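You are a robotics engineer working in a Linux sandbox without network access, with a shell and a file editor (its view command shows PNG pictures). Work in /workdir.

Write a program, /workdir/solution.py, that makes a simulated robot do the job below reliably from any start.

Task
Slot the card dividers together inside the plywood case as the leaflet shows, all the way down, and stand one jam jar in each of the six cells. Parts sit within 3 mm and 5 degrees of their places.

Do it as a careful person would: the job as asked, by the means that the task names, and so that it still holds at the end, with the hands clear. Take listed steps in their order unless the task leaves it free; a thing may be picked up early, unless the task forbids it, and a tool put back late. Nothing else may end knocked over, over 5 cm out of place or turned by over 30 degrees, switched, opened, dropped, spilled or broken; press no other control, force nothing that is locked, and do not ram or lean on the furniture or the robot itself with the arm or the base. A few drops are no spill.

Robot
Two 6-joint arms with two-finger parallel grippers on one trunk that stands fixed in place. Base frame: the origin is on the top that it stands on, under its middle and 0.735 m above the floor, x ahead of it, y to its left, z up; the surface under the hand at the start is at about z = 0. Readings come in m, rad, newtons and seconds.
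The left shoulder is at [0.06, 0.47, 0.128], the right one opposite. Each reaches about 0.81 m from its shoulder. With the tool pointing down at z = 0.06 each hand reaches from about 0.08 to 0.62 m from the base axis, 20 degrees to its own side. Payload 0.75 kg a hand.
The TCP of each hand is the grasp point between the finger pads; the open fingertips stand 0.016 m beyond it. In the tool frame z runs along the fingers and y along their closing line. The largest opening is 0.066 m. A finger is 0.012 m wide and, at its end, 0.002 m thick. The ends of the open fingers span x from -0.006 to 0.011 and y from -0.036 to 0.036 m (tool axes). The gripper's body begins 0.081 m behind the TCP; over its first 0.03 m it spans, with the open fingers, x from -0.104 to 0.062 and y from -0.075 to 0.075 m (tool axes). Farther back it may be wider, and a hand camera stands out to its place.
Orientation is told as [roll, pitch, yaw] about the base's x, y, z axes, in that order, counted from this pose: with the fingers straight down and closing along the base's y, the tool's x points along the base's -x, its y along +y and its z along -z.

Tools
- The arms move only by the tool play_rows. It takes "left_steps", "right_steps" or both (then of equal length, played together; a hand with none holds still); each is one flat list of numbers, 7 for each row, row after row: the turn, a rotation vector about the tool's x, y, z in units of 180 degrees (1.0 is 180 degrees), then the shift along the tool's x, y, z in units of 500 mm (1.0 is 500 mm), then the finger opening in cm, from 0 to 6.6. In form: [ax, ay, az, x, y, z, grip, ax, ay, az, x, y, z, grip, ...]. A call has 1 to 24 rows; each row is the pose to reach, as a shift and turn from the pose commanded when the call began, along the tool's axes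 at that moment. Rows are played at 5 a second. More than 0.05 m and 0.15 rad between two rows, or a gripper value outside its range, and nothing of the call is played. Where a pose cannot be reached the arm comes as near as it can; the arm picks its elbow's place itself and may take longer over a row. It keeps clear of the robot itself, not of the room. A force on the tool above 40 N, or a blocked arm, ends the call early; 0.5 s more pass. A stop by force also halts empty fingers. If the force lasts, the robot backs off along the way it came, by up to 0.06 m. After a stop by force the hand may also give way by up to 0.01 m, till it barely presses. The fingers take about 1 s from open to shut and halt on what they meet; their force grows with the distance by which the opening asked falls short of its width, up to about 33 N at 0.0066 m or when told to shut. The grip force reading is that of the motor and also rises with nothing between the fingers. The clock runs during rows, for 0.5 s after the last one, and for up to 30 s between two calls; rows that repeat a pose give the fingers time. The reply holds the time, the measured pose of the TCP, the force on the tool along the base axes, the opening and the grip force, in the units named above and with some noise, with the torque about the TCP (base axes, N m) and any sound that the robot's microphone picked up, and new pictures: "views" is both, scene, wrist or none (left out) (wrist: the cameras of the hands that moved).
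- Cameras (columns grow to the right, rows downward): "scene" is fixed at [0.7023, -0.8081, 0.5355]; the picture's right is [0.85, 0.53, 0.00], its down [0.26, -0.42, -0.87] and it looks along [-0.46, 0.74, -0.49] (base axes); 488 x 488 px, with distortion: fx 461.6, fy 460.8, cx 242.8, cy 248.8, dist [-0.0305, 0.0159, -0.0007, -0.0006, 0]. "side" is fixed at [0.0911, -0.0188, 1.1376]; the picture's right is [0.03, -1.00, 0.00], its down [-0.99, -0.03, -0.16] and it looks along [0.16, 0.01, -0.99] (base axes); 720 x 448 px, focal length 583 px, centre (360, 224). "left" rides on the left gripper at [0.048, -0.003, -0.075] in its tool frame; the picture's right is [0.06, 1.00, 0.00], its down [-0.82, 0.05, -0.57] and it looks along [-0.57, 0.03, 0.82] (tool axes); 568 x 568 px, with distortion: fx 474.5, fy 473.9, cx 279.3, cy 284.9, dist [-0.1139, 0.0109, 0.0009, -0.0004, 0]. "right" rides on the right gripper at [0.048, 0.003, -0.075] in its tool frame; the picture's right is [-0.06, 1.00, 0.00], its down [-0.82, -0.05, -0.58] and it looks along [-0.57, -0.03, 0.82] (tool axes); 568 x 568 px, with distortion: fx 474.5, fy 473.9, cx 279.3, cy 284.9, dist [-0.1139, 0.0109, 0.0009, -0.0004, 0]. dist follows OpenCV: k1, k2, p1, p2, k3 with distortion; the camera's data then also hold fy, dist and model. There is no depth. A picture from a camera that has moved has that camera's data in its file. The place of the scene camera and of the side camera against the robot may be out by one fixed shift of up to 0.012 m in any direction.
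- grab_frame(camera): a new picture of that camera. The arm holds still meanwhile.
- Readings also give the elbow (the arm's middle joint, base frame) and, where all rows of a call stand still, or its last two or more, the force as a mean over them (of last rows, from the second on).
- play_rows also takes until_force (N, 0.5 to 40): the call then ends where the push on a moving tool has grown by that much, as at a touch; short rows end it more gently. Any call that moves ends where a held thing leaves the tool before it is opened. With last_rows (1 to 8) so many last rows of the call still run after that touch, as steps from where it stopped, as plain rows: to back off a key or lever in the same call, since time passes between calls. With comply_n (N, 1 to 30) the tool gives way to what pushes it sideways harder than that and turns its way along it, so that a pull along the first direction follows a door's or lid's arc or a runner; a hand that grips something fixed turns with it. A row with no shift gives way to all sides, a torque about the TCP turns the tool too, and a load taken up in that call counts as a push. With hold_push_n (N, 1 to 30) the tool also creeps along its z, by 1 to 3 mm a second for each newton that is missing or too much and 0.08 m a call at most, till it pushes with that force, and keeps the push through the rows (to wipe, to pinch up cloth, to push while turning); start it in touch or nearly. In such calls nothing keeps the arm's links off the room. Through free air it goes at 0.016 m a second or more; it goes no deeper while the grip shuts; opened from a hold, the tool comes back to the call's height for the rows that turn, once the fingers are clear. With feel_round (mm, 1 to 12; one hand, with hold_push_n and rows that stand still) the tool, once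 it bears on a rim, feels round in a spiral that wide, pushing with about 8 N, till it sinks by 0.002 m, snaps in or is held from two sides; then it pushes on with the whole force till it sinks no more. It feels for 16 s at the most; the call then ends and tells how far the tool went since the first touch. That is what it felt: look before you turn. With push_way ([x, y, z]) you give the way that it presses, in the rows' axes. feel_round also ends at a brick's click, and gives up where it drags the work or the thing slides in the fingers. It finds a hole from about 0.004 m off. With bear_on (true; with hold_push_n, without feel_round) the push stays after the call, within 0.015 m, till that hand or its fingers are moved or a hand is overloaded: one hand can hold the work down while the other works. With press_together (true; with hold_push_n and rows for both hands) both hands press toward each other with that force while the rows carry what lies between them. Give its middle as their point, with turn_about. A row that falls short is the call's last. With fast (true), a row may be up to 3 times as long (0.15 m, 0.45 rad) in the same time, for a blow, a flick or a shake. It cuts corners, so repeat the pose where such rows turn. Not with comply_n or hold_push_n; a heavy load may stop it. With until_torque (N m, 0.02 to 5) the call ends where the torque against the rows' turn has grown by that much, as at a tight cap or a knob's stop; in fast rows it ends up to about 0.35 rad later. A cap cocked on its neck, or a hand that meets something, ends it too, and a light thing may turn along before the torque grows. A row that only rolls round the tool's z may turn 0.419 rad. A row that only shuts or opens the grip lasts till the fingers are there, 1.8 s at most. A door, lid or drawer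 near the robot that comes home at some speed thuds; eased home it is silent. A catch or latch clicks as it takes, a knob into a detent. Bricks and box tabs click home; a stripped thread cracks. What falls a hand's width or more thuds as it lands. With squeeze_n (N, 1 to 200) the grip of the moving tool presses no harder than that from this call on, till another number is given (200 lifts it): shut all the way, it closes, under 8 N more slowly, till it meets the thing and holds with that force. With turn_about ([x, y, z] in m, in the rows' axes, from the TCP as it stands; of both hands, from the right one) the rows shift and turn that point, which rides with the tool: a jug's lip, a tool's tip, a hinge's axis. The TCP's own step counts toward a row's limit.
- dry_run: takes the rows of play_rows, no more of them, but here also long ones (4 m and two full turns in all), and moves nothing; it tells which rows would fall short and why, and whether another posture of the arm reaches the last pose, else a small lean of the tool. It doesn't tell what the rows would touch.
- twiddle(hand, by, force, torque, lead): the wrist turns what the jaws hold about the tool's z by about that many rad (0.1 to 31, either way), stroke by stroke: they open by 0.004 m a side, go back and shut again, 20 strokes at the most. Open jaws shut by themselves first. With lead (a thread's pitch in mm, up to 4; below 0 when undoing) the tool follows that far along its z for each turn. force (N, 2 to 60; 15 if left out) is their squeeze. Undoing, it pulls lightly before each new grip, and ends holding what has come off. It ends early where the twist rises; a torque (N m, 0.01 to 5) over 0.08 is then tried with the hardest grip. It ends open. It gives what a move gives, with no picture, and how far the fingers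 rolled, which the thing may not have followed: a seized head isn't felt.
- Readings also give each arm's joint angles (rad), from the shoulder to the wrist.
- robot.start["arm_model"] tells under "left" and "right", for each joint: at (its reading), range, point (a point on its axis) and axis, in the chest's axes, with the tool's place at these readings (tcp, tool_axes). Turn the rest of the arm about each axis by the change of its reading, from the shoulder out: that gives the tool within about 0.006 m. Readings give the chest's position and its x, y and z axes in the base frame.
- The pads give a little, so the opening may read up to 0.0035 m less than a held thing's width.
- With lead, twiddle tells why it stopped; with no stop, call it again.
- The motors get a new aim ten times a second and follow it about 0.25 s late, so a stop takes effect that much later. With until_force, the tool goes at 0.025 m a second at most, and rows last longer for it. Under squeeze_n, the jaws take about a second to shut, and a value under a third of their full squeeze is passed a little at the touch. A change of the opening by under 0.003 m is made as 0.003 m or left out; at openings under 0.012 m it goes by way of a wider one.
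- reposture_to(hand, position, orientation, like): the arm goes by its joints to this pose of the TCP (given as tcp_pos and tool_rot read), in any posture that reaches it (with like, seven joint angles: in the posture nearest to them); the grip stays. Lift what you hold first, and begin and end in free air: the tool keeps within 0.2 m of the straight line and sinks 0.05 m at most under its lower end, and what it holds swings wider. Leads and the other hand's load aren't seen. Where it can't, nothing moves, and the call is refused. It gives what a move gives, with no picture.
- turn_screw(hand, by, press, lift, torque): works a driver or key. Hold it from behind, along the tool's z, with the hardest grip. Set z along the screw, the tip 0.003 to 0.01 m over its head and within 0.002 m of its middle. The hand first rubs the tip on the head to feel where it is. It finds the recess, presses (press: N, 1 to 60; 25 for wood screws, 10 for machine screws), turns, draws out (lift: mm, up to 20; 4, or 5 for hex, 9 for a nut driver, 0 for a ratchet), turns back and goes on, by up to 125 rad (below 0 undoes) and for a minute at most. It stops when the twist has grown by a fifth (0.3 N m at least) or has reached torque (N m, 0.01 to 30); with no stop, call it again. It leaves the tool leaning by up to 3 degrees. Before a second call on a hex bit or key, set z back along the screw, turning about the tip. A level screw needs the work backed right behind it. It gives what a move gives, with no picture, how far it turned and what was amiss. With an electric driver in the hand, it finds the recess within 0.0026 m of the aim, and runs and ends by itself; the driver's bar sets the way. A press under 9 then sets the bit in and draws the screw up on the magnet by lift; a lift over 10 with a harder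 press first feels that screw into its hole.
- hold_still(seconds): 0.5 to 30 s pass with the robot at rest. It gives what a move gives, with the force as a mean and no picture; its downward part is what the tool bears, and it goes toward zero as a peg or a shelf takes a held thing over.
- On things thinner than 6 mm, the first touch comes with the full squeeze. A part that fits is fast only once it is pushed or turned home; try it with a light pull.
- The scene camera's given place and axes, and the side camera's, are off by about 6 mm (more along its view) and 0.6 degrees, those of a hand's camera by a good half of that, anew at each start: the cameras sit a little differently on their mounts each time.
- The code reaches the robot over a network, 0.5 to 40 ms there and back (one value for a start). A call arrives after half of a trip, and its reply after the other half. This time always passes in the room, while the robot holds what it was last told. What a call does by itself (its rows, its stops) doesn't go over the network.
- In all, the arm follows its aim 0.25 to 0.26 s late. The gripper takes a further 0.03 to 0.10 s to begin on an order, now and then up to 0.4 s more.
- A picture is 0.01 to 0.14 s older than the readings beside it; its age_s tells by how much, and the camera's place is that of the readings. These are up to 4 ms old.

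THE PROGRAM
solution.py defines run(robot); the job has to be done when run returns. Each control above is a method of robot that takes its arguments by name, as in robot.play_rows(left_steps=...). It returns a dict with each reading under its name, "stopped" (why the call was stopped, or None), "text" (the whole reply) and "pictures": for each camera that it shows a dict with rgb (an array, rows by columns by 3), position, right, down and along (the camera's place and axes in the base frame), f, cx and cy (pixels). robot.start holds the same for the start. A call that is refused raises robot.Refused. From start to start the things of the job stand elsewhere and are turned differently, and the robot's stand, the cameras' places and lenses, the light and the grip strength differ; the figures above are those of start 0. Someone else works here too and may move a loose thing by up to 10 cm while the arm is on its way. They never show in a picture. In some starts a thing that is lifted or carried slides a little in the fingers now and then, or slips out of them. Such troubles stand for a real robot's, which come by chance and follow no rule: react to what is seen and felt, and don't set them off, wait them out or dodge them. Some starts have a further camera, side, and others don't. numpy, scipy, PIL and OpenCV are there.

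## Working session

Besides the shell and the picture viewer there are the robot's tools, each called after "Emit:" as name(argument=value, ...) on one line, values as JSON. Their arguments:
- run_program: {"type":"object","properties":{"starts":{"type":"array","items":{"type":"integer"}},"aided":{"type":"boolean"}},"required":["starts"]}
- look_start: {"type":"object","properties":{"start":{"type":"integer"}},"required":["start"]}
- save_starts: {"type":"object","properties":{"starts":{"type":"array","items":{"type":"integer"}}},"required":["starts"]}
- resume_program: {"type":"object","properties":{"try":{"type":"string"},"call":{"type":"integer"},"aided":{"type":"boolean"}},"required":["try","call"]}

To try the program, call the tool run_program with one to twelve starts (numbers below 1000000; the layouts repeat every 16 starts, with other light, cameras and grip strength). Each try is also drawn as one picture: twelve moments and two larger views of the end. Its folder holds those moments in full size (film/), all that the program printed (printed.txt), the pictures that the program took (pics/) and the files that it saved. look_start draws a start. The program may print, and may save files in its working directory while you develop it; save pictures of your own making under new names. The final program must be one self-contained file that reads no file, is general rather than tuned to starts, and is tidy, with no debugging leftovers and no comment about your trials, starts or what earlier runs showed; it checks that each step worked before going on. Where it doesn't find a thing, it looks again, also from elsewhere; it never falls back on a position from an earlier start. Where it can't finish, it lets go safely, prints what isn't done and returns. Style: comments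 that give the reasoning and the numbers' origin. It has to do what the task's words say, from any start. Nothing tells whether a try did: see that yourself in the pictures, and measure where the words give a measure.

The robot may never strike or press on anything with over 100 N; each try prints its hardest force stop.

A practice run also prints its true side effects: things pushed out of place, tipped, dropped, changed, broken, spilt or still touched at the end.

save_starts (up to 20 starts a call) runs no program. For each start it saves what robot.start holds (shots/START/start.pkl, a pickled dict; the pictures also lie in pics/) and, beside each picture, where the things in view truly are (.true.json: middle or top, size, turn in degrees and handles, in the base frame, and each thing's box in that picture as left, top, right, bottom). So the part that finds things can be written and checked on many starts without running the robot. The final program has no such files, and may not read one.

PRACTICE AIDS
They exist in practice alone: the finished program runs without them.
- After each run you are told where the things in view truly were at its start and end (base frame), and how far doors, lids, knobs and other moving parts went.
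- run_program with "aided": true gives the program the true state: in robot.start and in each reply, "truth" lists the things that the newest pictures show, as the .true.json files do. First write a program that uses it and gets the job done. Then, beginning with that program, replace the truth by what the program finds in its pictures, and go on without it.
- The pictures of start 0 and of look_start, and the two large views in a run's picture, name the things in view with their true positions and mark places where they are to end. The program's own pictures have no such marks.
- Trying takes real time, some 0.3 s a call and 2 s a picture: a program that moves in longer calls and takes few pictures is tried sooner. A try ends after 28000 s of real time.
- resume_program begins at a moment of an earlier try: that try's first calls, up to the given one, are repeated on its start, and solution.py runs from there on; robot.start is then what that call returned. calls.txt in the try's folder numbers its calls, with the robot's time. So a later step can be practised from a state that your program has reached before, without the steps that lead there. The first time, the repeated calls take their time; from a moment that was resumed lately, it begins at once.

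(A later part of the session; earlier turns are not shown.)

```bash
cd /workdir; cat src/p4_arm.py src/p5_room.py
```

```text
# ---------------------------------------------------------------- the arms

# From robot.start["arm_model"]. The joints here: waist, shoulder, elbow, forearm roll, wrist, roll.
ELBOW, ULNA, HAND = np.array([0.06, 0.0, 0.3]), 0.3, 0.1997
JOINT_LOW = np.array([-2.4, -1.81, 0.2, -1.6, 0.3, -3.05])    # elbow and wrist stay on one branch
JOINT_HIGH = np.array([2.4, 1.22, 3.1, 1.6, 2.199, 3.05])
STRETCH = 0.598    # of the 0.606 from shoulder to wrist; nearer to straight, the elbow races

# Friction holds a joint short of its command. LAG is command minus reading at rest, the mean
# of both ways of moving (the shoulder sags); BAND is half the difference between these.
LAG = np.array([0.0, -0.007, -0.002, 0.0, -0.001, 0.0])
BAND = np.array([0.0032, 0.012, 0.0055, 0.0035, 0.0035, 0.003])
NEAR = np.array([0.0011, 0.0025, 0.0018, 0.0025, 0.0025, 0.003])    # each about 0.5 mm at the fingers
BORNE = 6.0    # N upward; friction alone shows as up to 4, and each mm behind the command adds about 2


def eased(count):
    """Fractions of a way, with a soft start and end so that the arm doesn't ring."""
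    steps = np.r_[0.3, 0.7, np.ones(count - 1), 0.6, 0.25] if count > 1 else np.ones(1)
    return np.cumsum(steps) / steps.sum()


class Arm:
    """One arm. Poses are true ones: the readings with the estimated joint offsets added."""

    # State: six joint offsets (the fingers lie 2 to 6 degrees off), the camera's seat (a few mm,
    # more along its view, and 0.3 degrees), and a rest that changes with posture and load.
    DOUBT = np.r_[0.025, 0.012, 0.012, 0.05, 0.04, 0.04, 0.003, 0.003, 0.007, 0.005, 0.005, 0.005]
    REST = doubt(0.0007, 0.003)

    def __init__(self, robot, belief, side):
        self.robot, self.belief, self.side = robot, belief, side
        start = robot.start
        self.shoulder = np.array(start["arm_model"][side]["point"][1]) + start["chest position"]
        self.state, self.other, self.read, self.load = np.zeros(18), None, None, None
        belief.reset(self, block_diag(np.diag(self.DOUBT), self.REST))
        self.take(start)
        picture = start["pictures"][side]
        axes = Rotation.from_matrix(np.c_[picture["right"], picture["down"], picture["along"]]).as_matrix()
        self.seat = inv(self.read) @ pose(axes, picture["position"])
        self.grip = min(self.width, OPEN)
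        self.lose_track()

    # -- kinematics

    def frames(self, q):
        """The frames after each joint, and the tool's."""
        T, frames = pose(p=self.shoulder), []
        for axis, angle, link in zip((Z, Y, Y, Z, Y, Z), q, (0 * Z, 0 * Z, ELBOW, 0 * Z, ULNA * Z, 0 * Z)):
            T = T @ pose(turn(angle * axis), link)
            frames.append(T)
        return frames + [T @ pose(p=HAND * Z)]

    def solve(self, T):
        """Joints for a pose of the tool, and by how much the wrist is out of reach (if above 0)."""
        wrist = T[:3, 3] - HAND * T[:3, 2] - self.shoulder
        out, waist = np.hypot(*wrist[:2]), np.arctan2(wrist[1], wrist[0])
        excess = norm(wrist) - STRETCH
        if excess > 0:
            out = np.sqrt(max(STRETCH ** 2 - wrist[2] ** 2, 0))
        a, b, d = norm(ELBOW), ULNA, np.clip(np.hypot(out, wrist[2]), 0.1, STRETCH)
        upper = np.arctan2(out, wrist[2]) - np.arccos((a * a + d * d - b * b) / (2 * a * d))
        fore = upper + np.pi - np.arccos((a * a + b * b - d * d) / (2 * a * b))
        shoulder = upper - np.arctan2(ELBOW[0], ELBOW[2])
        M = turn(-fore * Y) @ turn(-waist * Z) @ T[:3, :3]
        return np.array([waist, shoulder, fore - shoulder, np.arctan2(M[1, 2], M[0, 2]),
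                         np.arccos(np.clip(M[2, 2], -1, 1)), np.arctan2(M[2, 1], -M[2, 0])]), excess

    def joints_for(self, T):
        """The readings at which the tool is truly at T, or as near to it as they get."""
        q = self.solve(T @ inv(step(self.state[12:])))[0] - self.state[:6]
        return np.clip(q, JOINT_LOW + 0.03, JOINT_HIGH - 0.03)

    def spare(self, T):
        """How far inside the reach a pose lies; below 0 it is out, or a joint is at its end."""
        q, excess = self.solve(T)
        q = q - self.state[:6]
        ends = min((q - JOINT_LOW).min(), (JOINT_HIGH - q).min()) - 0.04
        axis = np.hypot(*(T[:3, 3] - HAND * T[:3, 2] - self.shoulder)[:2]) - 0.1    # the waist's axis
        return min(-excess, 0.2 * ends, axis)

    def parts(self, q=None, opening=None):
        """Its shapes with their poses, from the fingers to the shoulder."""
        frames = self.frames((self.joints if q is None else q) + self.state[:6])
        return hand(frames[-1], self.width if opening is None else opening) + [(FOREARM, frames[3]),
                                                                               (UPPER_ARM, frames[1])]

    # -- its part in the belief

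    def pose(self, q=None):
        return self.frames((self.joints if q is None else q) + self.state[:6])[-1] @ step(self.state[12:])

    def camera(self, q=None):
        return self.pose(q) @ self.seat @ step(self.state[6:12])

    def effects(self, q=None, camera=False):
        frames = self.frames((self.joints if q is None else q) + self.state[:6])
        axes = [T[:3, k] for T, k in zip(frames, (2, 1, 1, 2, 1, 2))]
        joints = np.array([np.r_[np.cross(T[:3, 3], axis), axis] for T, axis in zip(frames, axes)]).T
        return self.belief.effects(self, np.c_[joints, camera * adjoint(self.camera(q)), adjoint(frames[-1])])

    def nudge(self, change):
        self.state += change

    def take(self, reply):
        """Takes in a reply's readings."""
        R = Rotation.from_euler("xyz", reply[self.side + "_tool_rot"]).as_matrix() @ FINGERS_DOWN
        read = pose(R, reply[self.side + "_tcp_pos"])
        if self.read is not None:    # the rest is forgotten over 0.15 m or 0.7 rad
            moved = unstep(inv(self.read) @ read)
            kept = np.exp(-norm(moved[:3]) / 0.15 - norm(moved[3:]) / 0.7)
            block = self.belief.blocks[self]
            self.belief.fade(slice(block.stop - 6, block.stop), kept, self.REST * np.sqrt(1 - kept ** 2))
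            self.state[12:] *= kept
        # The pose is told more finely than the joints, so they are refined to fit it.
        q = np.array(reply[self.side + "_joint angles"])[[0, 1, 3, 4, 5, 6]]
        q = q * ((-1, 1, 1, -1, 1, -1) if self.side == "left" else 1)
        fine, excess = self.solve(read)
        self.joints = fine if excess < 0 and np.abs(fine - q).max() < 0.02 else q
        self.read, self.width = read, reply[self.side + "_grip_width"]
        self.borne = reply[self.side + "_force"][2] > BORNE

    # -- moving

    def lose_track(self):
        """Rows count from the commanded pose, which no reading tells: guess it for now."""
        self.command, self.lag, self.adrift = self.joints + LAG, LAG.copy(), True

    def regain_track(self):
        """In free air, reposture_to sets the commanded pose outright."""
        self.command = np.clip(self.joints + LAG, JOINT_LOW + 0.03, JOINT_HIGH - 0.03)
        T = self.frames(self.command)[-1]
        angles = Rotation.from_matrix(T[:3, :3] @ FINGERS_DOWN).as_euler("xyz")
        self.take(self.robot.reposture_to(hand=self.side, position=T[:3, 3].tolist(), orientation=angles.tolist()))
        self.lag, self.adrift = LAG.copy(), False

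    def play(self, commands):
        """Plays joint commands as rows."""
        rows, last = [], self.command
        for q in commands:    # a row may be 0.05 m and 0.15 rad long
            gap = unstep(inv(self.frames(last)[-1]) @ self.frames(q)[-1])
            rows += list(np.linspace(last, q, int(max(norm(gap[:3]) / 0.044, norm(gap[3:]) / 0.135)) + 2)[1:])
            last = q
        while rows:
            back = inv(self.frames(self.command)[-1])
            # A rotation vector is ambiguous at half a turn, so a call turns by less.
            batch = list(itertools.takewhile(lambda q: np.abs(q - self.command).sum() < 3, rows[:24]))
            rows, flat = rows[len(batch):], []
            for q in batch:
                move = unstep(back @ self.frames(q)[-1])
                flat += [*(move[3:] / np.pi), *(move[:3] / 0.5), min(100 * self.grip, 6.6)]
            reply = self.robot.play_rows(**{self.side + "_steps": [float(v) for v in flat]})
            self.take(reply)
            self.other.take(reply)
            self.command = batch[-1]
            if reply["stopped"] or norm(self.frames(self.command)[-1][:3, 3] - self.read[:3, 3]) > 0.05:
                self.lose_track()
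                raise Trouble(f"the {self.side} arm stopped: {reply['stopped'] or 'short of its aim'}")

    def follow(self, path, free=True):
        """Follows a list of readings. Each joint is led by its friction's band in the way that it moves.
        In free air the lag is learnt as it goes; in touch with something that would only add force."""
        before, commands = self.joints.copy(), []
        lead, way = before.copy(), np.zeros(6)
        for q in path:
            moves = np.abs(q - lead) > NEAR
            way, lead = np.where(moves, np.sign(q - lead), way), np.where(moves, q, lead)
            commands.append(np.clip(np.where(way == 0, before, q) + self.lag + way * BAND,
                                    JOINT_LOW + 0.01, JOINT_HIGH - 0.01))
        self.play(commands + commands[-1:])
        # A joint that moved rests at its band's edge; one that stuck lies somewhere inside.
        lag = self.command - self.joints
        moved = (way != 0) & (np.abs(self.joints - before) > 0.001)
        inside = np.clip(self.lag, lag - BAND, lag + BAND) + 0.0015 * way
        if free and not self.borne:
            self.lag = np.where(moved, self.lag + 0.6 * (lag - way * BAND - self.lag), inside)
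            self.lag = np.clip(self.lag, LAG - 0.03, LAG + 0.03)

    def line(self, goal, stride=0.01, free=True):
        """Straight to a pose near by."""
        start = self.pose()
        shift, angle = goal[:3, 3] - start[:3, 3], unstep(inv(start) @ goal)[3:]
        count = int(max(norm(shift) / stride, norm(angle) / 0.06)) + 1
        self.follow([self.joints_for(pose(start[:3, :3] @ turn(s * angle), start[:3, 3] + s * shift))
                     for s in eased(count)], free)

    def height(self, at):
        return (self.pose() - at(0))[2, 3]

    def sink(self, at, bottom, stride):
        """Goes down to the tool's pose at(bottom) stride by stride, so that the friction never turns
        round, and stops where something bears the tool. Returns the height that it got to."""
        top = self.height(at)
        for height in np.linspace(top, bottom, max(int(np.ceil((top - bottom) / stride)), 1) + 1)[1:]:
            self.line(at(height), 0.005)
            if self.height(at) - height > (0.003 if self.borne else 0.01):
                break
        return self.height(at)

    def holds(self, part):
        """The pads give, so the opening reads up to 3.5 mm less than the part's width."""
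        return 0.045 < self.width < 0.056 if part.round else 0.0005 < self.width < 0.005

    def set_grip(self, width):
        self.grip = width
        self.play([self.command] * 3)


# ---------------------------------------------------------------- keeping clear

SAFE = 0.03    # clearance in free moves: the arm trails its rows and cuts their corners


def gap(moving, fixed, most=SAFE):
    """The least distance between two lists of (shape, pose), if less than most."""
    points = np.concatenate([carry(T, shape.skin) for shape, T in moving])
    low, high = points.min(0), points.max(0)
    for shape, T in fixed:
        middle = carry(T, (shape.low + shape.high) / 2)
        if norm(middle - np.clip(middle, low, high)) < norm(shape.high - shape.low) / 2 + max(most, 0):
            most = min(most, shape.gap(carry(inv(T), points), max(most, 0)))
    return most


class Room:
    """The arms and the things, and the ways between them."""

    def __init__(self, robot):
        self.robot, self.belief, self.things = robot, Belief(), []
        self.left, self.right = self.arms = [Arm(robot, self.belief, side) for side in ("left", "right")]
        self.left.other, self.right.other = self.right, self.left
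        self.fixtures = [(MAST, np.eye(4))] + [(PEDESTAL, upright(*arm.shoulder[:2])) for arm in self.arms]
        # Free moves stay above the jars' height everywhere, for a thing may have been moved unseen.
        self.keep_out = [(Shape().drum(2.0, -0.1, JAR_H).finish(), np.eye(4))]
        self.rng = np.random.default_rng(0)

    def standing(self, but=None):
        """Shapes and poses of all that is in no hand, but for one thing and what rides on it."""
        return self.fixtures + [(t.shape, t.pose()) for t in self.things if t.known() and t.holder not in self.arms
                                and (but is None or but not in (t, t.holder))]

    def body(self, arm, q=None, opening=None):
        """The arm with what it holds."""
        held = [(arm.load.shape, arm.pose(q) @ arm.load.local)] if arm.load else []
        return held + arm.parts(q, opening)

    def obstacles(self, arm):
        return self.standing() + self.keep_out + self.body(arm.other)

    def clearance(self, arm, q, obstacles):
        return gap(self.body(arm, q)[:-1], obstacles)    # the upper arm stays over its pedestal

    def route(self, arm, goal):
        """Readings on a clear way to a pose: straight in the joints, else higher up or roundabout."""
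        obstacles, ends = self.obstacles(arm), (arm.joints, arm.joints_for(goal))
        tips = [arm.pose(q)[:3, 3] for q in ends]
        gaps = [self.clearance(arm, q, obstacles) for q in ends]

        def clear(q):    # the ends may be tight, but the way has to open out from them
            tip = arm.pose(q)[:3, 3]
            need = min([SAFE] + [g + 0.25 * norm(tip - t) for g, t in zip(gaps, tips)])
            return self.clearance(arm, q, obstacles) > need - 0.004

        for attempt in range(40):
            lift = (0, 0.03, 0.07, 0.13)[attempt % 4]
            vias = [arm.joints_for(raised(arm.pose(q), lift)) for q in ends] if lift else list(ends)
            if attempt > 3:    # drawn in toward the shoulder on the way
                inward = self.rng.uniform(0, 1) * np.array([0, -0.8, 0.6, 0, 0, 0]) + self.rng.normal(0, 0.15, 6)
                vias.insert(1, np.clip((vias[0] + vias[1]) / 2 + inward, JOINT_LOW + 0.05, JOINT_HIGH - 0.05))
            knots = np.array([ends[0], *vias, ends[1]])
            # A row turns the waist, shoulder and elbow by 0.07 at most, and the wrist by 0.12.
            marks = np.r_[0, np.cumsum(np.abs(np.diff(knots, axis=0) / np.repeat((0.07, 0.12), 3)).max(1) + 1e-6)]
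            at = eased(int(marks[-1]) + 2) * marks[-1]
            path = np.array([np.interp(at, marks, column) for column in knots.T]).T
            if all(clear(path[i]) for i in self.rng.permutation(len(path))):
                return path
        return None

    def can_go(self, arm, goal):
        """Whether a pose is in free air, were the other arm to make way as far as it may."""
        others = self.obstacles(arm) if arm.other.load else self.standing() + self.keep_out
        return self.clearance(arm, arm.joints_for(goal), others) >= SAFE

    def go(self, arm, goal):
        """Moves through free air. The other arm makes way if it has to and holds nothing."""
        if arm.adrift:
            arm.regain_track()
        crowded = gap(self.body(arm, arm.joints_for(goal)), self.body(arm.other)) < 0.02
        path = None if crowded and not arm.other.load else self.route(arm, goal)
        if path is None and not arm.other.load:
            self.park(arm.other)
            path = self.route(arm, goal)
        if path is None:
            raise Trouble(f"the {arm.side} arm finds no clear way")
        arm.follow(path)

    def park(self, arm):
        """High up in front of its own shoulder, out of the other arm's way."""
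        if arm.adrift:
            arm.regain_track()
        path = self.route(arm, pose(tool_axes(0, 0.1), arm.shoulder + (0.27, 0, 0.15)))
        if path is None:
            raise Trouble(f"the {arm.side} arm finds no way to stand aside")
        arm.follow(path)
```

```bash
cd /workdir; cat src/p6_eyes.py src/p7_plan.py
```

```text
# ---------------------------------------------------------------- looking

SIGHT = np.array([-0.47, 0.0, 0.883])    # in the tool's axes: the middle of what the open fingers leave free
GOOD, FAIR = 0.68, 0.55                  # share of marks on an edge: chance gives about 0.35
SURPRISING = 25                          # chi-square with six freedoms exceeds this once in 3000 times


class Fit:
    """A thing's pose in a camera's axes, as one picture shows it."""

    def __init__(self, seen, marks):
        self.seen, self.marks = seen, marks
        self.quality = marks.agreeing(seen).sum() / (len(marks) + 3)


class Eyes:
    """Takes pictures and keeps the things' poses up to date."""

    def __init__(self, room):
        self.room, self.robot, self.belief, self.blank = room, room.robot, room.belief, {}
        for arm in room.arms:
            self.view(arm, self.robot.start["pictures"][arm.side])

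    def shoot(self, *arms):
        # A picture is up to 0.14 s older than the readings, so the arms first come to rest.
        reply = self.robot.hold_still(seconds=0.6)
        for arm in self.room.arms:
            arm.take(reply)
        return [self.view(arm, self.robot.grab_frame(camera=arm.side)["pictures"][arm.side]) for arm in arms]

    def view(self, arm, picture):
        view, back = View(picture, arm), inv(arm.camera())
        # The fingers are 0.09 m from the camera, so its seat's doubt moves them by many pixels.
        seat = np.sqrt(np.diag(self.belief.covariance)[self.belief.blocks[arm]][6:8].max())
        view.blank_out([(shape, back @ T) for shape, T in arm.parts()[:2]], 6 + seat * view.f[0] / 0.09)
        if arm.width > 0.06 or arm not in self.blank:    # kept to judge viewpoints by
            self.blank[arm] = copy.copy(view)
        view.blank_out([(shape, back @ T) for shape, T in arm.other.parts()], 6)
        return view

    def family(self, thing):
        return [(thing.shape, np.eye(4))] + [(t.shape, t.local) for t in self.room.things if t.holder is thing]

    def parts(self, thing):
        """A rack is told by its dividers as much as by itself."""
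        return self.family(thing)[:None if "rack" in thing.name else 1]

    def fit(self, view, thing, at=None, root=None):
        """Fits the thing to the picture, from where it is believed to be or else from a pose and its doubt."""
        camera, parts, family = view.arm.camera(), self.parts(thing), self.family(thing)
        others = [(t.shape, t.pose()) for t in self.room.things
                  if t.known() and t is not thing and t.holder is not thing]
        if at is None:
            at, spread = thing.pose(), self.belief.spread(self.belief.relative(view.arm, thing)[1])
        else:
            root = adjoint(inv(camera) @ at) @ root
            spread = root @ root.T + self.belief.spread(adjoint(inv(camera)) @ view.arm.effects(camera=True))

        def marks_at(seen):
            # On the table a thing stays upright: there it is the camera that is taken to be off.
            eye = at @ inv(seen) if thing.holder is None else camera
            return Marks(view, parts, seen, eye, others + [(shape, eye @ seen @ T) for shape, T in family])

        found = align(marks_at, inv(camera) @ at, spread)
        return Fit(*found) if found and len(found[1]) >= thing.marks_needed else None

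    def track(self, view, thing):
        """True if the thing is where it should be, False if it isn't, None if it is out of sight."""
        fit = self.fit(view, thing)
        if fit is None:
            return None
        if fit.quality < FAIR or self.belief.surprise(view.arm, thing, fit) > SURPRISING:
            return False
        self.belief.fuse(view.arm, thing, fit.marks)
        return True

    def hunt(self, view, thing, holder, spots, root):
        """Tries the thing at several spots, and takes it up at the one that fits best if that fits well."""
        fits = [(self.fit(view, thing, spot, root), spot) for spot in spots]
        fit, spot = max((f for f in fits if f[0]), key=lambda f: f[0].quality, default=(None, None))
        if fit is None or fit.quality < GOOD:
            return False
        if not thing.known() or thing.holder is not holder or self.belief.surprise(view.arm, thing, fit) > SURPRISING:
            thing.put(holder, spot if holder is None else inv(holder.pose()) @ spot, 3 * root)
        self.belief.fuse(view.arm, thing, fit.marks)
        return True

    def search(self, view, thing, middle, radius):
        """Looks for the thing upright on the table. One that was known has turned a little at most."""
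        camera, spots, others = view.arm.camera(), [], self.room.standing(but=thing)
        yaws = heading(thing.pose()) + np.arange(-0.7, 0.71, 0.07) if thing.known() else np.arange(0, np.pi, 0.07)
        if thing.round:
            yaws = [heading(thing.pose()) if thing.known() else 0.0]
        for x, y, yaw in candidates(view, camera, self.parts(thing), middle, radius, yaws):
            spot = upright(x, y, yaw)
            # One corner alone would fit a box turned by a quarter as well.
            shown = view.shows(view.pixels(carry(inv(camera) @ spot, thing.shape.skin))).mean()
            if shown > 0.7 and gap([(thing.shape, spot)], others) > -0.006:
                spots.append(spot)
        return self.hunt(view, thing, None, spots, on_table(0.008, 0.001 if thing.round else 0.06))

    def gaze(self, arm, aim, distance, yaw, lean, roll=0.0):
        R = tool_axes(yaw, lean, roll)
        return pose(R, aim - R @ (distance * SIGHT + arm.seat[:3, 3]))

    def worth(self, arm, q, things, focus):
        """How much a picture of the things from these readings would tell, in nats: about everything,
        or about the lengths that focus picks out of the state."""
        view, camera = self.blank[arm], arm.camera(q)
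        scene, effects, blocks, hidden = self.room.standing() + self.room.body(arm.other), [], [], 0
        for thing in things:
            seen, moves = self.belief.relative(arm, thing, q)
            marks = Marks(view, self.parts(thing), seen, camera, scene)
            slopes = view.slopes(carry(seen, marks.points), marks.normals) / marks.noise(seen)[:, None]
            hidden += len(marks) < 2 * thing.marks_needed
            effects.append(moves)
            blocks.append(slopes.T @ slopes / 10)
        effects, information = np.concatenate(effects), block_diag(*blocks)
        if focus is None:
            nats = np.linalg.slogdet(np.eye(len(effects)) + self.belief.spread(effects) @ information)[1] / 2
        else:
            before = np.trace(self.belief.spread(focus))
            told = focus @ self.belief.gain(effects, information) @ information @ effects @ self.belief.covariance
            nats = 2 * np.log(before / (before - np.trace(told @ focus.T)))
        return nats - 10 * hidden

    def take_stand(self, arm, things, focus=None, clear_of=(), anew=False):
        """Moves the arm to the most telling of some random viewpoints; a radian's way costs 0.4 nats."""
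        room, rng = self.room, self.room.rng
        obstacles = room.obstacles(arm) + list(clear_of)
        aim = carry(things[0].pose(), things[0].shape.high * (0, 0, 0.5))
        stay = not anew and room.clearance(arm, arm.joints, obstacles) >= SAFE - 0.005
        stands, arm.grip = [arm.joints] if stay else [], OPEN
        for _ in range(4000):
            T = self.gaze(arm, aim + rng.normal(0, 0.012, 3), rng.uniform(0.2, 0.42), rng.uniform(-np.pi, np.pi),
                          rng.uniform(-0.4, 0.65), rng.uniform(-0.35, 0.35))
            if T[2, 3] > 0.16 and arm.spare(T) > 0.01:
                q = arm.joints_for(T)
                if (not anew or np.abs(q - arm.joints).max() > 0.35) and room.clearance(arm, q, obstacles) >= SAFE:
                    stands.append(q)
            if len(stands) == 20:
                break
        stands.sort(key=lambda q: 0.4 * np.abs(q - arm.joints).max() - self.worth(arm, q, things, focus))
        for q in stands[:4]:
            if q is arm.joints:
                return arm.set_grip(OPEN) if arm.width < 0.06 else None
            if arm.other.load is None or room.route(arm, arm.pose(q)) is not None:
                return room.go(arm, arm.pose(q))
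        raise Trouble(f"the {arm.side} hand finds no view of the {things[0].name}")


# ---------------------------------------------------------------- choosing how to hold a part

CARRY = RIM + 0.02    # a carried part's underside; nothing of the job stands higher than the rim
APPROACH = 0.07       # the hand comes straight down from this far above its grip


class Part(Thing):
    """A divider or a jar. Above its seat, entry is the height at which it meets its lead-ins, and
    drop the greatest at which they guide it well enough to let go."""

    def __init__(self, belief, name, shape, entry, drop):
        super().__init__(belief, name, shape, 15)
        self.entry, self.drop = entry, drop
        # For taking and for letting go. Below 12 mm the gripper would go by way of a wider opening.
        self.openings = (OPEN, 0.063) if self.round else (0.024, 0.0125)
        # Its doubt in its seat: a jar stands flat anywhere in its cell, a divider may have stuck.
        self.seated = on_table(0.002, 0.001) if self.round else doubt((0.001, 0.001, 0.004), (0.02, 0.02, 0.005))
        self.yaws = np.arange(0, 6.28, np.pi / 18 if self.round else np.pi)

    def solid_at(self, x):
        """Whether a divider's top edge is whole for a finger's width round x."""
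        return all(self.shape.gap(np.array([[x + dx, 0, CARD_H - 0.002]]), 1) < 0 for dx in (-0.007, 0, 0.007))

    def grips(self):
        """(cost, the tool's pose in the part's axes), cheapest first. Leaning the hand in the plane
        between the fingers adds up to 0.13 m of reach; a deep grip near the middle holds best."""
        if self.round:    # by the lid, so that the fingertips stay above the dividers
            spots = [(0, (0, 0, JAR_H - 0.006), 0.01)]
        else:
            spots = [(12 * abs(x) + 15 * (0.022 - deep), (x, 0, CARD_H), deep)
                     for x in np.arange(-6, 7) * PITCH / 4 if self.solid_at(x) for deep in (0.014, 0.022)]
        ways = [(cost + abs(lean) + 3 * lean ** 2, pose(tool_axes(0, lean), at) @ pose(p=(deep - TIP) * Z))
                for cost, at, deep in spots for lean in np.arange(-5, 6) * 0.14]
        return sorted(ways, key=lambda way: way[0])


def cheapest(ways):
    return min(ways, key=lambda way: way[0])


class Planner:
    def __init__(self, room):
        self.room = room

    def hand_room(self, arm, part, spot, grip, opening):
        """Clearance of the hand while it holds the part at a spot; its body should have 8 mm more
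        than the fingers. It widens upward, so this holds for the way straight up from there too."""
        parts, others = arm.parts(arm.joints_for(spot @ grip), opening), self.room.standing(but=part)
        return min(gap(parts[:2], others, 0.012), gap(parts[2:4], others + [(part.shape, spot)], 0.02) - 0.008)

    def access(self, arm, part, spot, grip, putting):
        """The cheapest (cost, turn of the spot, height of letting go) for a grip; the cost is inf if none."""
        best = (np.inf, None, None)
        for yaw in part.yaws:
            turned = spot @ upright(0, 0, yaw)
            low = turned @ grip
            spare = min(arm.spare(low), arm.spare(raised(low, CARRY - spot[2, 3])))
            cost = 25 * max(0.025 - spare, 0) + 0.08 * abs(arm.solve(low)[0][5])
            for rise in np.arange(0, putting * part.drop + 1e-4, 0.003):
                if spare < 0.002 or cost + 25 * rise > best[0]:
                    break
                free = self.hand_room(arm, part, raised(turned, rise), grip, part.openings[putting])
                if free > 0.002:
                    best = cheapest([best, (cost + 25 * rise + 120 * max(0.006 - free, 0), upright(0, 0, yaw), rise)])
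        return best

    def direct(self, part, source, seat, arms, bound=np.inf):
        """The cheapest (cost, arm, grip) under a bound for one hand to take the part and put it in."""
        best = (bound, None, None)
        for (cost, grip), arm in itertools.product(part.grips(), arms):
            if cost < best[0]:
                cost += self.access(arm, part, seat, grip, True)[0]
            if cost < best[0]:
                take, turned, _ = self.access(arm, part, source, grip, False)
                if cost + take < best[0]:
                    best = (cost + take, arm, turned @ grip)
        return best

    def options(self, arm, part, spot, putting):
        """All (cost, grip) with which the arm can take the part at a spot, or put it there."""
        ways = [(cost, grip, self.access(arm, part, spot, grip, putting)) for cost, grip in part.grips()]
        return sorted(((cost + more, turned @ grip) for cost, grip, (more, turned, _) in ways if more < np.inf),
                      key=lambda way: way[0])

    def partners(self, card, grip, options):
        """Those of the options that leave room beside a grip, also as either hand comes or goes."""
        giver = hand(grip, card.openings[1])
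        for (cost, other), yaw in itertools.product(options, card.yaws):
            other = upright(0, 0, yaw) @ other
            if norm((grip - other)[:3] @ (0, 0, -0.09, 1)) > 0.14 and all(    # the bodies are about that long
                    gap(hand(raised(other, dz), OPEN if dz > 0 else card.openings[0]), giver, 0.015) > 0.012
                    for dz in np.array([0, 0.5, -0.5, 1, -1]) * APPROACH):
                yield cost, other

    def first_leg(self, part, seat):
        """The cheapest (cost, arm, grip) to take a part with that the other hand is to put in."""
        best = (np.inf, None, None)
        for arm in self.room.arms:
            takes = self.options(arm, part, part.pose(), False)
            puts = self.options(arm.other, part, seat, True) if takes else []
            for cost, grip in takes[:80] if puts else []:
                if cost + 2 * puts[0][0] < best[0]:    # the second grip has the finer work to do
                    more = puts[0][0] if part.round else next(self.partners(part, grip, puts), (np.inf,))[0]
                    best = cheapest([best, (cost + 2 * more, arm, grip)])
        return best

    def choose(self, parts, seat):
        """(part, arm, grip) to fill a seat with. Passing a part on counts as much as an awkward grip."""
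        best = (3.5, None, None, None)
        for part in parts:
            best = cheapest([best, self.direct(part, part.pose(), seat, self.room.arms, best[0]) + (part,)])
        if best[1] is None:
            for part in sorted(parts, key=lambda part: abs(part.pose()[1, 3])):
                best = self.first_leg(part, seat) + (part,)
                if best[1] is None:
                    best = self.direct(part, part.pose(), seat, self.room.arms) + (part,)
                if best[1] is not None:
                    break
            else:
                raise Trouble(f"no hand can bring a {parts[0].name} to its place")
        return best[3], best[1], best[2]

    def meeting(self, giver, seat):
        """A pose in the air for the divider that a hand holds, and the other hand's grip on it."""
        room, card, taker = self.room, giver.load, giver.other
        grip, fixed = inv(card.local), room.standing() + room.keep_out
        for _, other in itertools.islice(self.partners(card, grip, self.options(taker, card, seat, True)), 12):
            ways = []
            for x, y, yaw, z in room.rng.uniform((0.15, -0.15, -np.pi, 0.13), (0.42, 0.15, np.pi, 0.18), (400, 4)):
                spot = upright(x, y, yaw, z)
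                spare = min(arm.spare(raised(spot, dz) @ g) for arm, g in ((giver, grip), (taker, other))
                            for dz in (0, APPROACH))
                if spare > 0.01:
                    ways.append((z - min(spare, 0.04) + 0.1 * norm((spot - seat)[:2, 3]), spot))
            for _, spot in sorted(ways, key=lambda way: way[0]):
                held = room.body(giver, giver.joints_for(spot @ grip))
                comes = [taker.parts(taker.joints_for(raised(spot, dz) @ other), 0.024)[:-1] for dz in (0, APPROACH)]
                if gap(held[:-1], fixed) >= SAFE and all(gap(c, fixed) >= SAFE and gap(c, held[1:]) > 0.01
                                                         for c in comes):
                    return spot, other
        raise Trouble(f"the hands find no way to pass the {card.name} on")

    def stopover(self, giver, seat):
        """A free spot on the table where a hand can leave its jar and the other can fetch it."""
        room, jar, ways = self.room, giver.load, []
        others = room.standing() + room.keep_out[1:]
        for x, y in room.rng.uniform((0.0, -0.3), (0.45, 0.3), (1500, 2)):
            spot = upright(x, y)
            if len(ways) < 12 and gap([(jar.shape, spot)], others, 0.025) >= 0.025:
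                put, turned, _ = self.access(giver, jar, spot, inv(jar.local), True)
                if put < np.inf:
                    cost = put + self.direct(jar, spot, seat, [giver.other])[0]
                    ways += [(cost, spot @ turned)] if cost < np.inf else []
        if not ways:
            raise Trouble("there is no spot to pass a jar on")
        return cheapest(ways)[1]
```

```bash
cd /workdir; cat src/p8_job.py; cat dev/dbg.py dev/e3.py dev/build.py
```

```text
# ---------------------------------------------------------------- the job

def held_doubt(grip, slide):
    """The pads set a part's place across the fingers; in the plane between them it may slide and turn."""
    return doubt((slide, 0.0004, slide), (0.01, 12 * slide, 0.006), grip)


class Job:
    def __init__(self, robot):
        room = self.room = Room(robot)
        self.eyes, self.planner, belief = Eyes(room), Planner(room), room.belief
        self.belief = belief
        self.case = Thing(belief, "case", case_shape(), 50)
        self.racks = [Thing(belief, "narrow rack", rack_shape(0.055, 3), 40),
                      Thing(belief, "wide rack", rack_shape(0.05, 4), 40)]
        # The guides' lead-ins end 70 mm above a long divider's seat; two crossing slots take hold
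        # of each other between 33 and 27 mm above it; a jar is stood on the floor.
        long, cross, jar = card_shape(0.114, 4, BROWN, True), card_shape(0.082, 3, WHITE, False), jar_shape()
        self.longs = [Part(belief, "long divider", long, GUIDE_TOP - PLY, 0.036) for _ in range(3)]
        self.crosses = [Part(belief, "cross divider", cross, 0.034, 0.024) for _ in range(4)]
        self.jars = [Part(belief, "jar", jar, CARD_H, 0.0) for _ in range(6)]
        room.things += [self.case] + self.racks + self.longs + self.crosses + self.jars
        for rack, cards in zip(self.racks, (self.longs, self.crosses)):
            for i, card in enumerate(cards):
                groove = upright(0, (i - (len(cards) - 1) / 2) * RACK_PITCH, z=RACK_FLOOR)
                card.put(rack, groove, doubt((0.001, 0.0004, 0.0002), (0.01, 0.002, 0.003)))
        self.seats = {}    # of the parts that are in, in the case's axes

    # -- finding things

    def overviews(self, first):
        """Pictures from high up over all of the table in reach, then again from other sides."""
        spots = [(0.33, 0.03), (0.33, -0.03), (0.3, 0.25), (0.33, 0.45), (0.38, -0.3), (0.16, -0.18), (0.13, 0.15),
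                 (0.5, -0.15), (0.48, 0.12), (0.4, -0.48), (0.42, 0.6), (0.02, -0.2), (0.02, 0.2)]
        turns = (0, 0.9, -0.9)
        for aside, (x, y) in [*itertools.product(turns, first), *itertools.product(turns, spots)]:
            arm = self.room.left if y > 0 else self.room.right
            arm = arm.other if arm.load else arm
            yaw = np.arctan2(y - arm.shoulder[1], x - arm.shoulder[0]) + aside
            for distance, lean in itertools.product((0.45, 0.38), np.arange(-0.2, 0.6, 0.1)):
                goal = self.eyes.gaze(arm, np.array([x, y, 0.07]), distance, yaw, lean)
                if arm.spare(goal) > 0.01 and self.room.can_go(arm, goal):
                    arm.grip = OPEN
                    self.room.go(arm, goal)
                    yield self.eyes.shoot(arm)[0], (x, y)
                    break

    def find(self, things, first=()):
        """Looks round till all the things are found, beginning with some spots."""
        missing = list(things)
        for view, middle in self.overviews(first):
            for name in dict.fromkeys(thing.name for thing in missing):    # things of one name are alike
                for thing in [thing for thing in missing if thing.name == name]:
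                    if not self.eyes.search(view, thing, middle, 0.24):
                        break
                    missing.remove(thing)
            if not missing:
                return
        raise Trouble(f"a {missing[0].name} is nowhere to be seen")

    def spot(self, view, thing):
        """Tracks a thing that stands on the table, or looks for it round where it was."""
        seen = self.eyes.track(view, thing)
        return self.eyes.search(view, thing, thing.pose()[:2, 3], 0.12) if seen is False else seen

    def calibrate(self, arm):
        """Pictures of the case from all round tell the joints' offsets and the camera's seat."""
        good = 0
        for attempt in range(18):
            if attempt % 6 == 5 and good < attempt - 3:
                self.find([self.case], [self.case.pose()[:2, 3]])
            self.eyes.take_stand(arm, [self.case], anew=True)
            good += bool(self.spot(self.eyes.shoot(arm)[0], self.case))
            if good == 7:
                return
        raise Trouble(f"the {arm.side} hand's camera can't make out the case")

    def survey(self):
        self.find([self.case])
        # The leaflet leans back from just behind the case, at 57 degrees; that space is left alone.
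        corners = carry(self.case.pose(), self.case.shape.skin)
        wedge = [(x, y, z) for x, z in ((0, 0), (0.17, 0.28), (0.4, 0.28), (0.4, 0)) for y in (-0.35, 0.35)]
        self.room.keep_out.append((Shape().hull(np.array(wedge), spacing=1).finish(),
                                   upright(corners[:, 0].max() + 0.02, corners[:, 1].mean())))
        for arm in self.room.arms:
            self.calibrate(arm)
        self.find(self.racks + self.jars)

    # -- taking

    def take(self, arm, part, grip):
        """Looks twice on the way down, grips, and lifts."""
        def at(height):
            return raised(part.pose(), height) @ grip

        def back(height):    # along the fingers, so that the part stays in view
            return at(0) @ pose(p=height / at(0)[2, 2] * Z)

        base = part.holder if part.holder and not part.round else part
        planned, arm.grip = part.pose(), OPEN
        self.room.go(arm, back(APPROACH))
        self.belief.loosen(base, on_table(0.002, 0.001 if base.round else 0.01))
        for last in (False, True):
            if not self.spot(self.eyes.shoot(arm)[0], base):
                self.find([base], [base.pose()[:2, 3]])
                raise Trouble(f"the {base.name} wasn't seen where it had been")
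            if np.abs(part.offsets(planned)).max() > 0.012:
                raise Trouble(f"the {base.name} stands elsewhere")
            arm.grip = part.openings[0] if last else OPEN
            arm.line(at(0.027) if last else back(0.04))
        self.close_on(arm, part, grip)
        start = arm.pose()
        arm.line(raised(start, 0.025), 0.006, False)
        arm.line(raised(start, CARRY - part.pose()[2, 3] + (arm.pose() - start)[2, 3]), 0.015)

    def close_on(self, arm, part, grip):
        if arm.sink(lambda height: raised(part.pose(), height) @ grip, 0, 0.007) > 0.004:
            raise Trouble(f"the fingers met something above the {part.name}")
        arm.set_grip(0.0)
        if not arm.holds(part):
            arm.set_grip(part.openings[0])
            raise Trouble(f"the fingers missed the {part.name}")
        slid = unstep(inv(arm.pose()) @ part.pose() @ grip) * (1, 0, 1, 0, 1, 0)
        part.put(arm, step(slid) @ inv(grip), held_doubt(grip, 0.002))
        arm.load = part

    def see_load(self, arm, base, clear_of):
        """The free hand looks till the held part's place against the base is known to 0.6 mm."""
        part, eyes, seen = arm.load, self.eyes, set()
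        grip = inv(part.local)
        self.belief.loosen(part, held_doubt(grip, 0.002))
        self.belief.loosen(self.case, on_table(0.002, 0.01))
        for attempt in range(6):
            focus = part.sway(base)[[0, 1, 3, 4]]
            eyes.take_stand(arm.other, [part, self.case][:1 + (base is self.case)], focus, clear_of, attempt > 0)
            for view in eyes.shoot(*([arm.other] if attempt else [arm.other, arm])):
                if view.arm is arm:
                    eyes.track(view, part), eyes.track(view, self.case)
                    continue
                if base is not self.case or self.spot(view, self.case):
                    seen.add(self.case)
                slides = [arm.pose() @ step((dx, 0, dz, 0, tilt, 0)) @ part.local for dx, dz, tilt in
                          itertools.product((0, -0.01, 0.01), (0, 0.008), (0, -0.12, 0.12))]
                if eyes.track(view, part) or eyes.hunt(view, part, arm, slides, held_doubt(grip, 0.004)):
                    seen.add(part)
            spread = np.sqrt(np.diag(self.belief.spread(part.sway(base)[[0, 1, 3, 4]])).max())
            if len(seen) == 2 and (spread < 0.0006 or attempt > 1 or base is not self.case):
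                return
        if self.case not in seen:
            self.find([self.case], [self.case.pose()[:2, 3]])
        raise Trouble(f"the held {part.name} and the case weren't both made out")

    # -- passing a part to the other hand

    def hand_over(self, giver, seat):
        card, taker = giver.load, giver.other
        spot, grip = self.planner.meeting(giver, seat)
        self.room.go(giver, spot @ inv(card.local))
        self.see_load(giver, taker, ())
        if np.abs(card.offsets(spot)).max() > 0.005:
            giver.line(spot @ inv(card.local))
        self.room.go(taker, raised(card.pose(), APPROACH) @ grip)
        self.eyes.track(self.eyes.shoot(taker)[0], card)
        taker.line(raised(card.pose(), 0.04) @ grip)
        taker.grip = card.openings[0]
        self.close_on(taker, card, grip)
        giver.load = None
        giver.set_grip(card.openings[1])
        giver.line(raised(giver.pose(), APPROACH))
        self.room.park(giver)

    def set_down(self, arm, spot):
        jar = arm.load

        def at(height):
            return raised(spot, height) @ inv(jar.local)

        self.room.go(arm, at(CARRY))
        self.see_load(arm, arm, arm.parts(arm.joints_for(at(0))))
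        arm.sink(at, 0.012, 0.03)
        if arm.sink(at, -0.001, 0.004) > 0.005:
            raise Trouble("the jar met something above the table")
        self.let_go(arm, None, spot, on_table(0.003, 0.001))

    # -- putting in

    def let_go(self, arm, holder, local, root):
        part = arm.load
        arm.line(arm.pose(), free=False)    # takes the pressure off first
        arm.load = None
        part.put(holder, local, root)
        arm.set_grip(part.openings[1])
        arm.line(raised(arm.pose(), 0.025), 0.008)
        arm.line(raised(arm.pose(), CARRY + TIP + 0.02 - arm.pose()[2, 3]), 0.015)

    def insert(self, arm, seat, rise):
        """Lowers the held part till it is rise above its seat, and lets go."""
        part, case, hover = arm.load, self.case, CARRY - PLY

        def at(height):
            return raised(case.pose() @ seat, height) @ inv(part.local)

        self.room.go(arm, at(hover))
        planned = at(0)
        self.see_load(arm, case, arm.parts(arm.joints_for(at(rise))))
        if np.abs(at(0) - planned)[:3, 3].max() > 0.012:
            raise Trouble(f"the case or the held {part.name} has moved")
        arm.line(at(hover - 0.004))
        arm.sink(at, RIM - PLY + 0.004, 0.004)
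        # Long strides where nothing is in the way, short ones into the lead-ins and at the end.
        legs = [(part.entry + 0.012, 0.008), (max(part.entry - 0.014, rise), 0.004), (rise + 0.007, 0.008),
                (rise or (-0.001 if part.round else -0.004), 0.004)]
        for attempt in range(4):
            for bottom, stride in legs:
                if arm.height(at) > bottom + 0.002 and arm.sink(at, bottom, stride) > bottom + 0.003 and arm.borne:
                    break
            if arm.height(at) > rise + 0.004:
                self.wiggle(arm, at, 0.002 + 0.001 * attempt)
            elif part.round and attempt < 3 and norm(part.offsets(case.pose() @ seat)[0, :2]) > 0.001:
                arm.line(at(0.006))    # friction has left it aside, and nothing in a cell centres it
            else:
                return self.let_go(arm, case, seat, part.seated)
        raise Trouble(f"the {part.name} stuck {arm.height(at) * 1000:.0f} mm above its seat")

    def wiggle(self, arm, at, width):
        """Rubbing round in a small circle under a light push takes the friction off the lead-ins."""
        middle = at(arm.height(at) - 0.004)
        ring = [pose(p=width * turn(k * np.pi / 3 * Z) @ X) @ middle for k in range(13)]
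        arm.follow([arm.joints_for(T) for T in ring + [middle]], False)

    def inspect(self, arm, part, seat):
        """Where the part's ends lie against its seat, or None if it isn't seen there."""
        eyes, case, root = self.eyes, self.case, part.seated
        self.belief.loosen(case, on_table(0.002, 0.01))
        for attempt in range(4):
            eyes.take_stand(arm, [part, case], part.sway(case), anew=attempt > 0)
            view = eyes.shoot(arm)[0]
            if self.spot(view, case):
                ways = [(0, 0)] if part.round else [(0, 0), (0.008, 0), (0.016, 0), (0.024, 0), (0.032, 0)]
                spots = [case.pose() @ seat @ step((0, 0, dz, 0, tilt, 0)) for dz, tilt in ways]
                if eyes.hunt(view, part, case, spots, root):
                    return part.offsets(case.pose() @ seat)
        return None

    def recover(self):
        """Lifts the hands straight out of whatever they are in, and sees what they still hold."""
        for arm in self.room.arms:
            part = arm.load
            if part and not arm.holds(part):
                arm.load = None
                part.put(None, None, np.zeros((6, 6)))
                arm.set_grip(part.openings[1])
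            low = min(carry(T, shape.skin)[:, 2].min() for shape, T in self.room.body(arm)[:-2])
            if low < CARRY - 0.004:
                arm.line(raised(arm.pose(), CARRY - low), 0.008, False)

    def fill(self, seat, parts):
        """Gets one of the parts into the seat, step by step from wherever things are."""
        for _ in range(12):
            try:
                arm = next((arm for arm in self.room.arms if arm.load), None)
                spot = self.case.pose() @ seat
                if arm is None:
                    part, arm, grip = self.planner.choose([p for p in parts if p not in self.seats and p.known()], spot)
                    self.take(arm, part, grip)
                part = arm.load
                cost, turned, rise = self.planner.access(arm, part, spot, inv(part.local), True)
                if cost < np.inf:
                    self.insert(arm, seat @ turned, rise)
                    self.seats[part] = seat @ turned
                    return self.inspect(arm, part, seat @ turned)
                if part.round:
                    self.set_down(arm, self.planner.stopover(arm, spot))
                else:
                    self.hand_over(arm, spot)
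            except Trouble as trouble:
                print(f"Trying again: {trouble}.")
                self.recover()
        raise Trouble(f"a {parts[0].name} would not go in")

    def work(self):
        self.survey()
        stages = ((self.longs, [upright(0, y * PITCH, 0, PLY) for y in (0, -1, 1)]),
                  (self.crosses, [upright(x * PITCH, 0, np.pi / 2, PLY) for x in (-0.5, 0.5, -1.5, 1.5)]),
                  (self.jars, [upright(x * PITCH, y * PITCH, 0, PLY) for x in (-1, 0, 1) for y in (-0.5, 0.5)]))
        for parts, seats in stages:
            if parts is self.jars:    # the far cells first, while no jar is in the leaning hand's way
                middle = np.mean([jar.pose()[:3, 3] for jar in parts], 0)
                near = min(self.room.arms, key=lambda arm: norm(arm.shoulder - middle)).shoulder
                seats.sort(key=lambda seat: -norm((self.case.pose() @ seat)[:3, 3] - near))
            for seat in seats:
                self.fill(seat, parts)
        for arm in self.room.arms:
            self.room.park(arm)

# ======== development hooks
import pickle, time, traceback, os, builtins
np.set_printoptions(linewidth=200, suppress=True, precision=1)
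DBG = dict(n=0, job=None, truth=None, calls=[], save=True, t0=time.time(), ncall=0, last={}, seat=None, log=open('log.txt', 'w'))
def log(*a): builtins.print(*a, file=DBG['log'], flush=True)
def print(*a): log(*a); builtins.print(*a)
def mm(v): return '[' + ' '.join('%.1f' % x for x in np.ravel(v) * 1000) + ']'
def snapshot(job):
    r = job.room; who = lambda h: None if h is None else h.side if isinstance(h, Arm) else r.things.index(h)
    return dict(cov=r.belief.covariance.astype(np.float64), blocks=[(who(o), b.start, b.stop) for o, b in r.belief.blocks.items()],
                arms={a.side: dict(state=a.state.copy(), joints=a.joints.copy(), read=a.read.copy(), width=a.width, seat=a.seat, load=who(a.load), grip=a.grip) for a in r.arms},
                things=[(who(t.holder), None if t.local is None else t.local.copy()) for t in r.things], seats={who(t): s for t, s in job.seats.items()})
class Spy:
    def __init__(s, robot): s.r = robot; s.start = robot.start; s.Refused = robot.Refused
    def __getattr__(s, name):
        def call(**kw):
            d = getattr(s.r, name)(**kw); DBG['ncall'] += 1
            if d.get('truth') and d.get('pictures'): DBG['truth'] = d['truth']
            if 'time_s' in d: DBG['time'] = d['time_s']
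            if 'left_force' in d: DBG['last'] = d
            odd = [l for l in d.get('text', '').split('\n') if name != 'grab_frame' and not l.startswith(('time_s', 'left_', 'right_', 'chest', 'left joints', 'right joints'))]
            if odd: log('  ![%d %s]' % (DBG['ncall'], name), ' | '.join(odd)[:300])
            DBG['calls'].append((name, kw, {k: v for k, v in d.items() if k not in ('pictures', 'truth', 'text')}))
            return d
        return call
def hook(cls, name):
    def deco(f):
        old = getattr(cls, name); setattr(cls, name, lambda self, *a, **k: f(lambda *b, **c: old(self, *b, **c), self, *a, **k))
    return deco
def idx(t): return '%s#%d' % (t.name.split()[0], DBG['job'].room.things.index(t))
@hook(Eyes, 'view')
def _(old, self, arm, picture):
    v = old(arm, picture)
    if DBG['job'] is not None:
        DBG['n'] += 1; v.n = DBG['n']
        for a in self.room.arms:
            if a.load and DBG['truth']:
                T = a.load.pose(); c = carry(T, a.load.shape.high * (0, 0, .5))
                ts = [t for t in DBG['truth'] if a.load.name in t['name'] and 'stand' not in t['name']]
                t = min(ts, key=lambda t: norm(t['centre'] - c), default=None)
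                if t and norm(t['centre'] - c) < .06: log('  v%d truth-belief in tool' % v.n, mm((t['centre'] - c) @ a.pose()[:3, :3]), {k: x for k, x in t.items() if k not in ('name', 'centre', 'box', 'boxes')})
        if DBG['save']:
            pic = {k: x for k, x in picture.items() if k != 'rgb'}
            pickle.dump(dict(side=arm.side, pic=pic, png=cv2.imencode('.png', picture['rgb'])[1], snap=snapshot(DBG['job']), truth=DBG['truth'], call=DBG['ncall']), open('v%03d.pkl' % v.n, 'wb'))
    return v
@hook(Eyes, 'fit')
def _(old, self, view, thing, *a):
    f = old(view, thing, *a); DBG.setdefault('fits', []).append(f)
    if f and thing.known(): f.note = 's %.0f %s' % (self.belief.surprise(view.arm, thing, f), mm(unstep(inv(self.belief.relative(view.arm, thing)[0]) @ f.seen)))
    return f
def best():
    f = max((f for f in DBG['fits'] if f), key=lambda f: f.quality, default=None)
    return '-' if f is None else 'n %d q %.2f %s' % (len(f.marks), f.quality, getattr(f, 'note', ''))
@hook(Eyes, 'track')
def _(old, self, view, thing):
    DBG['fits'] = []; ok = old(view, thing); log('  v%d %s track %s: %s' % (view.n, view.arm.side[0], idx(thing), ok), best()); return ok
@hook(Eyes, 'hunt')
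def _(old, self, view, thing, *a):
    DBG['fits'] = []; ok = old(view, thing, *a)
    if DBG['fits']: log('  v%d %s hunt %s: %s' % (view.n, view.arm.side[0], idx(thing), ok), best(), '(%d)' % len(DBG['fits']), mm(thing.pose()[:3, 3]) if ok else '')
    return ok
@hook(Arm, 'line')
def _(old, self, goal, *a, **k):
    old(goal, *a, **k)
    if DBG['seat'] is not None and self.load:
        o = self.load.offsets(DBG['job'].case.pose() @ DBG['seat']); d = DBG['last']
        log('    c%d' % DBG['ncall'], mm(o[0]), mm(o[1]), 'behind %.1f' % ((self.pose() - goal)[2, 3] * 1000), 'F', d[self.side + '_force'])
def stamp(): return '@%d t%.0f r%.0f' % (DBG['ncall'], DBG.get('time', 0), time.time() - DBG['t0'])
def g2s(g): return '%+.0f/%+.2f/%.0f' % ((g[:3, 3] + TIP * g[:3, 2])[0] * 1000, -np.arcsin(np.clip(g[2, 0], -1, 1)), (g[:3, 3] + TIP * g[:3, 2])[2] * 1000)
@hook(Job, 'close_on')
def _(old, self, arm, part, grip):
    log('CLOSE', arm.side, idx(part), g2s(grip), stamp()); old(arm, part, grip); log('  took', mm(unstep(part.local @ grip)), arm.width)
@hook(Job, 'insert')
def _(old, self, arm, seat, rise):
    log('INSERT', arm.side, idx(arm.load), mm(seat[:2, 3]), 'rise', mm(rise), stamp()); DBG['seat'] = seat
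    try: return old(arm, seat, rise)
    finally: DBG['seat'] = None
@hook(Job, 'wiggle')
def _(old, self, arm, at, *a):
    height = arm.height(at); old(arm, at, *a); h = arm.height(at); DBG['wig'] = DBG.get('wig', 0) + 1; log('  WIGGLE', mm(height), '->', mm(h)); return h
@hook(Job, 'see_load')
def _(old, self, arm, base, *a):
    old(arm, base, *a); log('  sigma', mm(np.sqrt(np.diag(self.belief.spread(arm.load.sway(base))))))
@hook(Job, 'inspect')
def _(old, self, arm, part, seat):
    o = old(arm, part, seat); print(idx(part), mm(seat[:2, 3]), 'w%d' % DBG.pop('wig', 0), None if o is None else mm(o), stamp()); return o
def start_job(robot):
    job = DBG['job'] = Job(Spy(robot)); pickle.dump({k: v for k, v in robot.start.items() if k != 'truth'}, open('start.pkl', 'wb')); return job
def end_job():
    job = DBG['job']; pickle.dump(DBG['calls'], open('calls.pkl', 'wb')); pickle.dump(snapshot(job), open('end.pkl', 'wb'))
    for a in job.room.arms: log(a.side, np.degrees(a.state[:6]), a.state[6:9] * 1000, np.degrees(a.state[9:12]))
    print('END', stamp(), 'pictures', DBG['n'], 'cpu %.0f' % time.process_time())
def run(robot):
    job = start_job(robot)
    try:
        job.work()
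    except Exception:
        log(traceback.format_exc()); print(traceback.format_exc()[-200:])
    end_job()
import sys,glob
parts=sorted(glob.glob('/workdir/src/p*.py'))
s=''.join(open(p).read() for p in parts)
open('/workdir/dev/lib.py','w').write(s)
extra=''.join(open(p).read() for p in sys.argv[1:])
open('/workdir/solution.py','w').write((s+extra).rstrip()+'\n')
```

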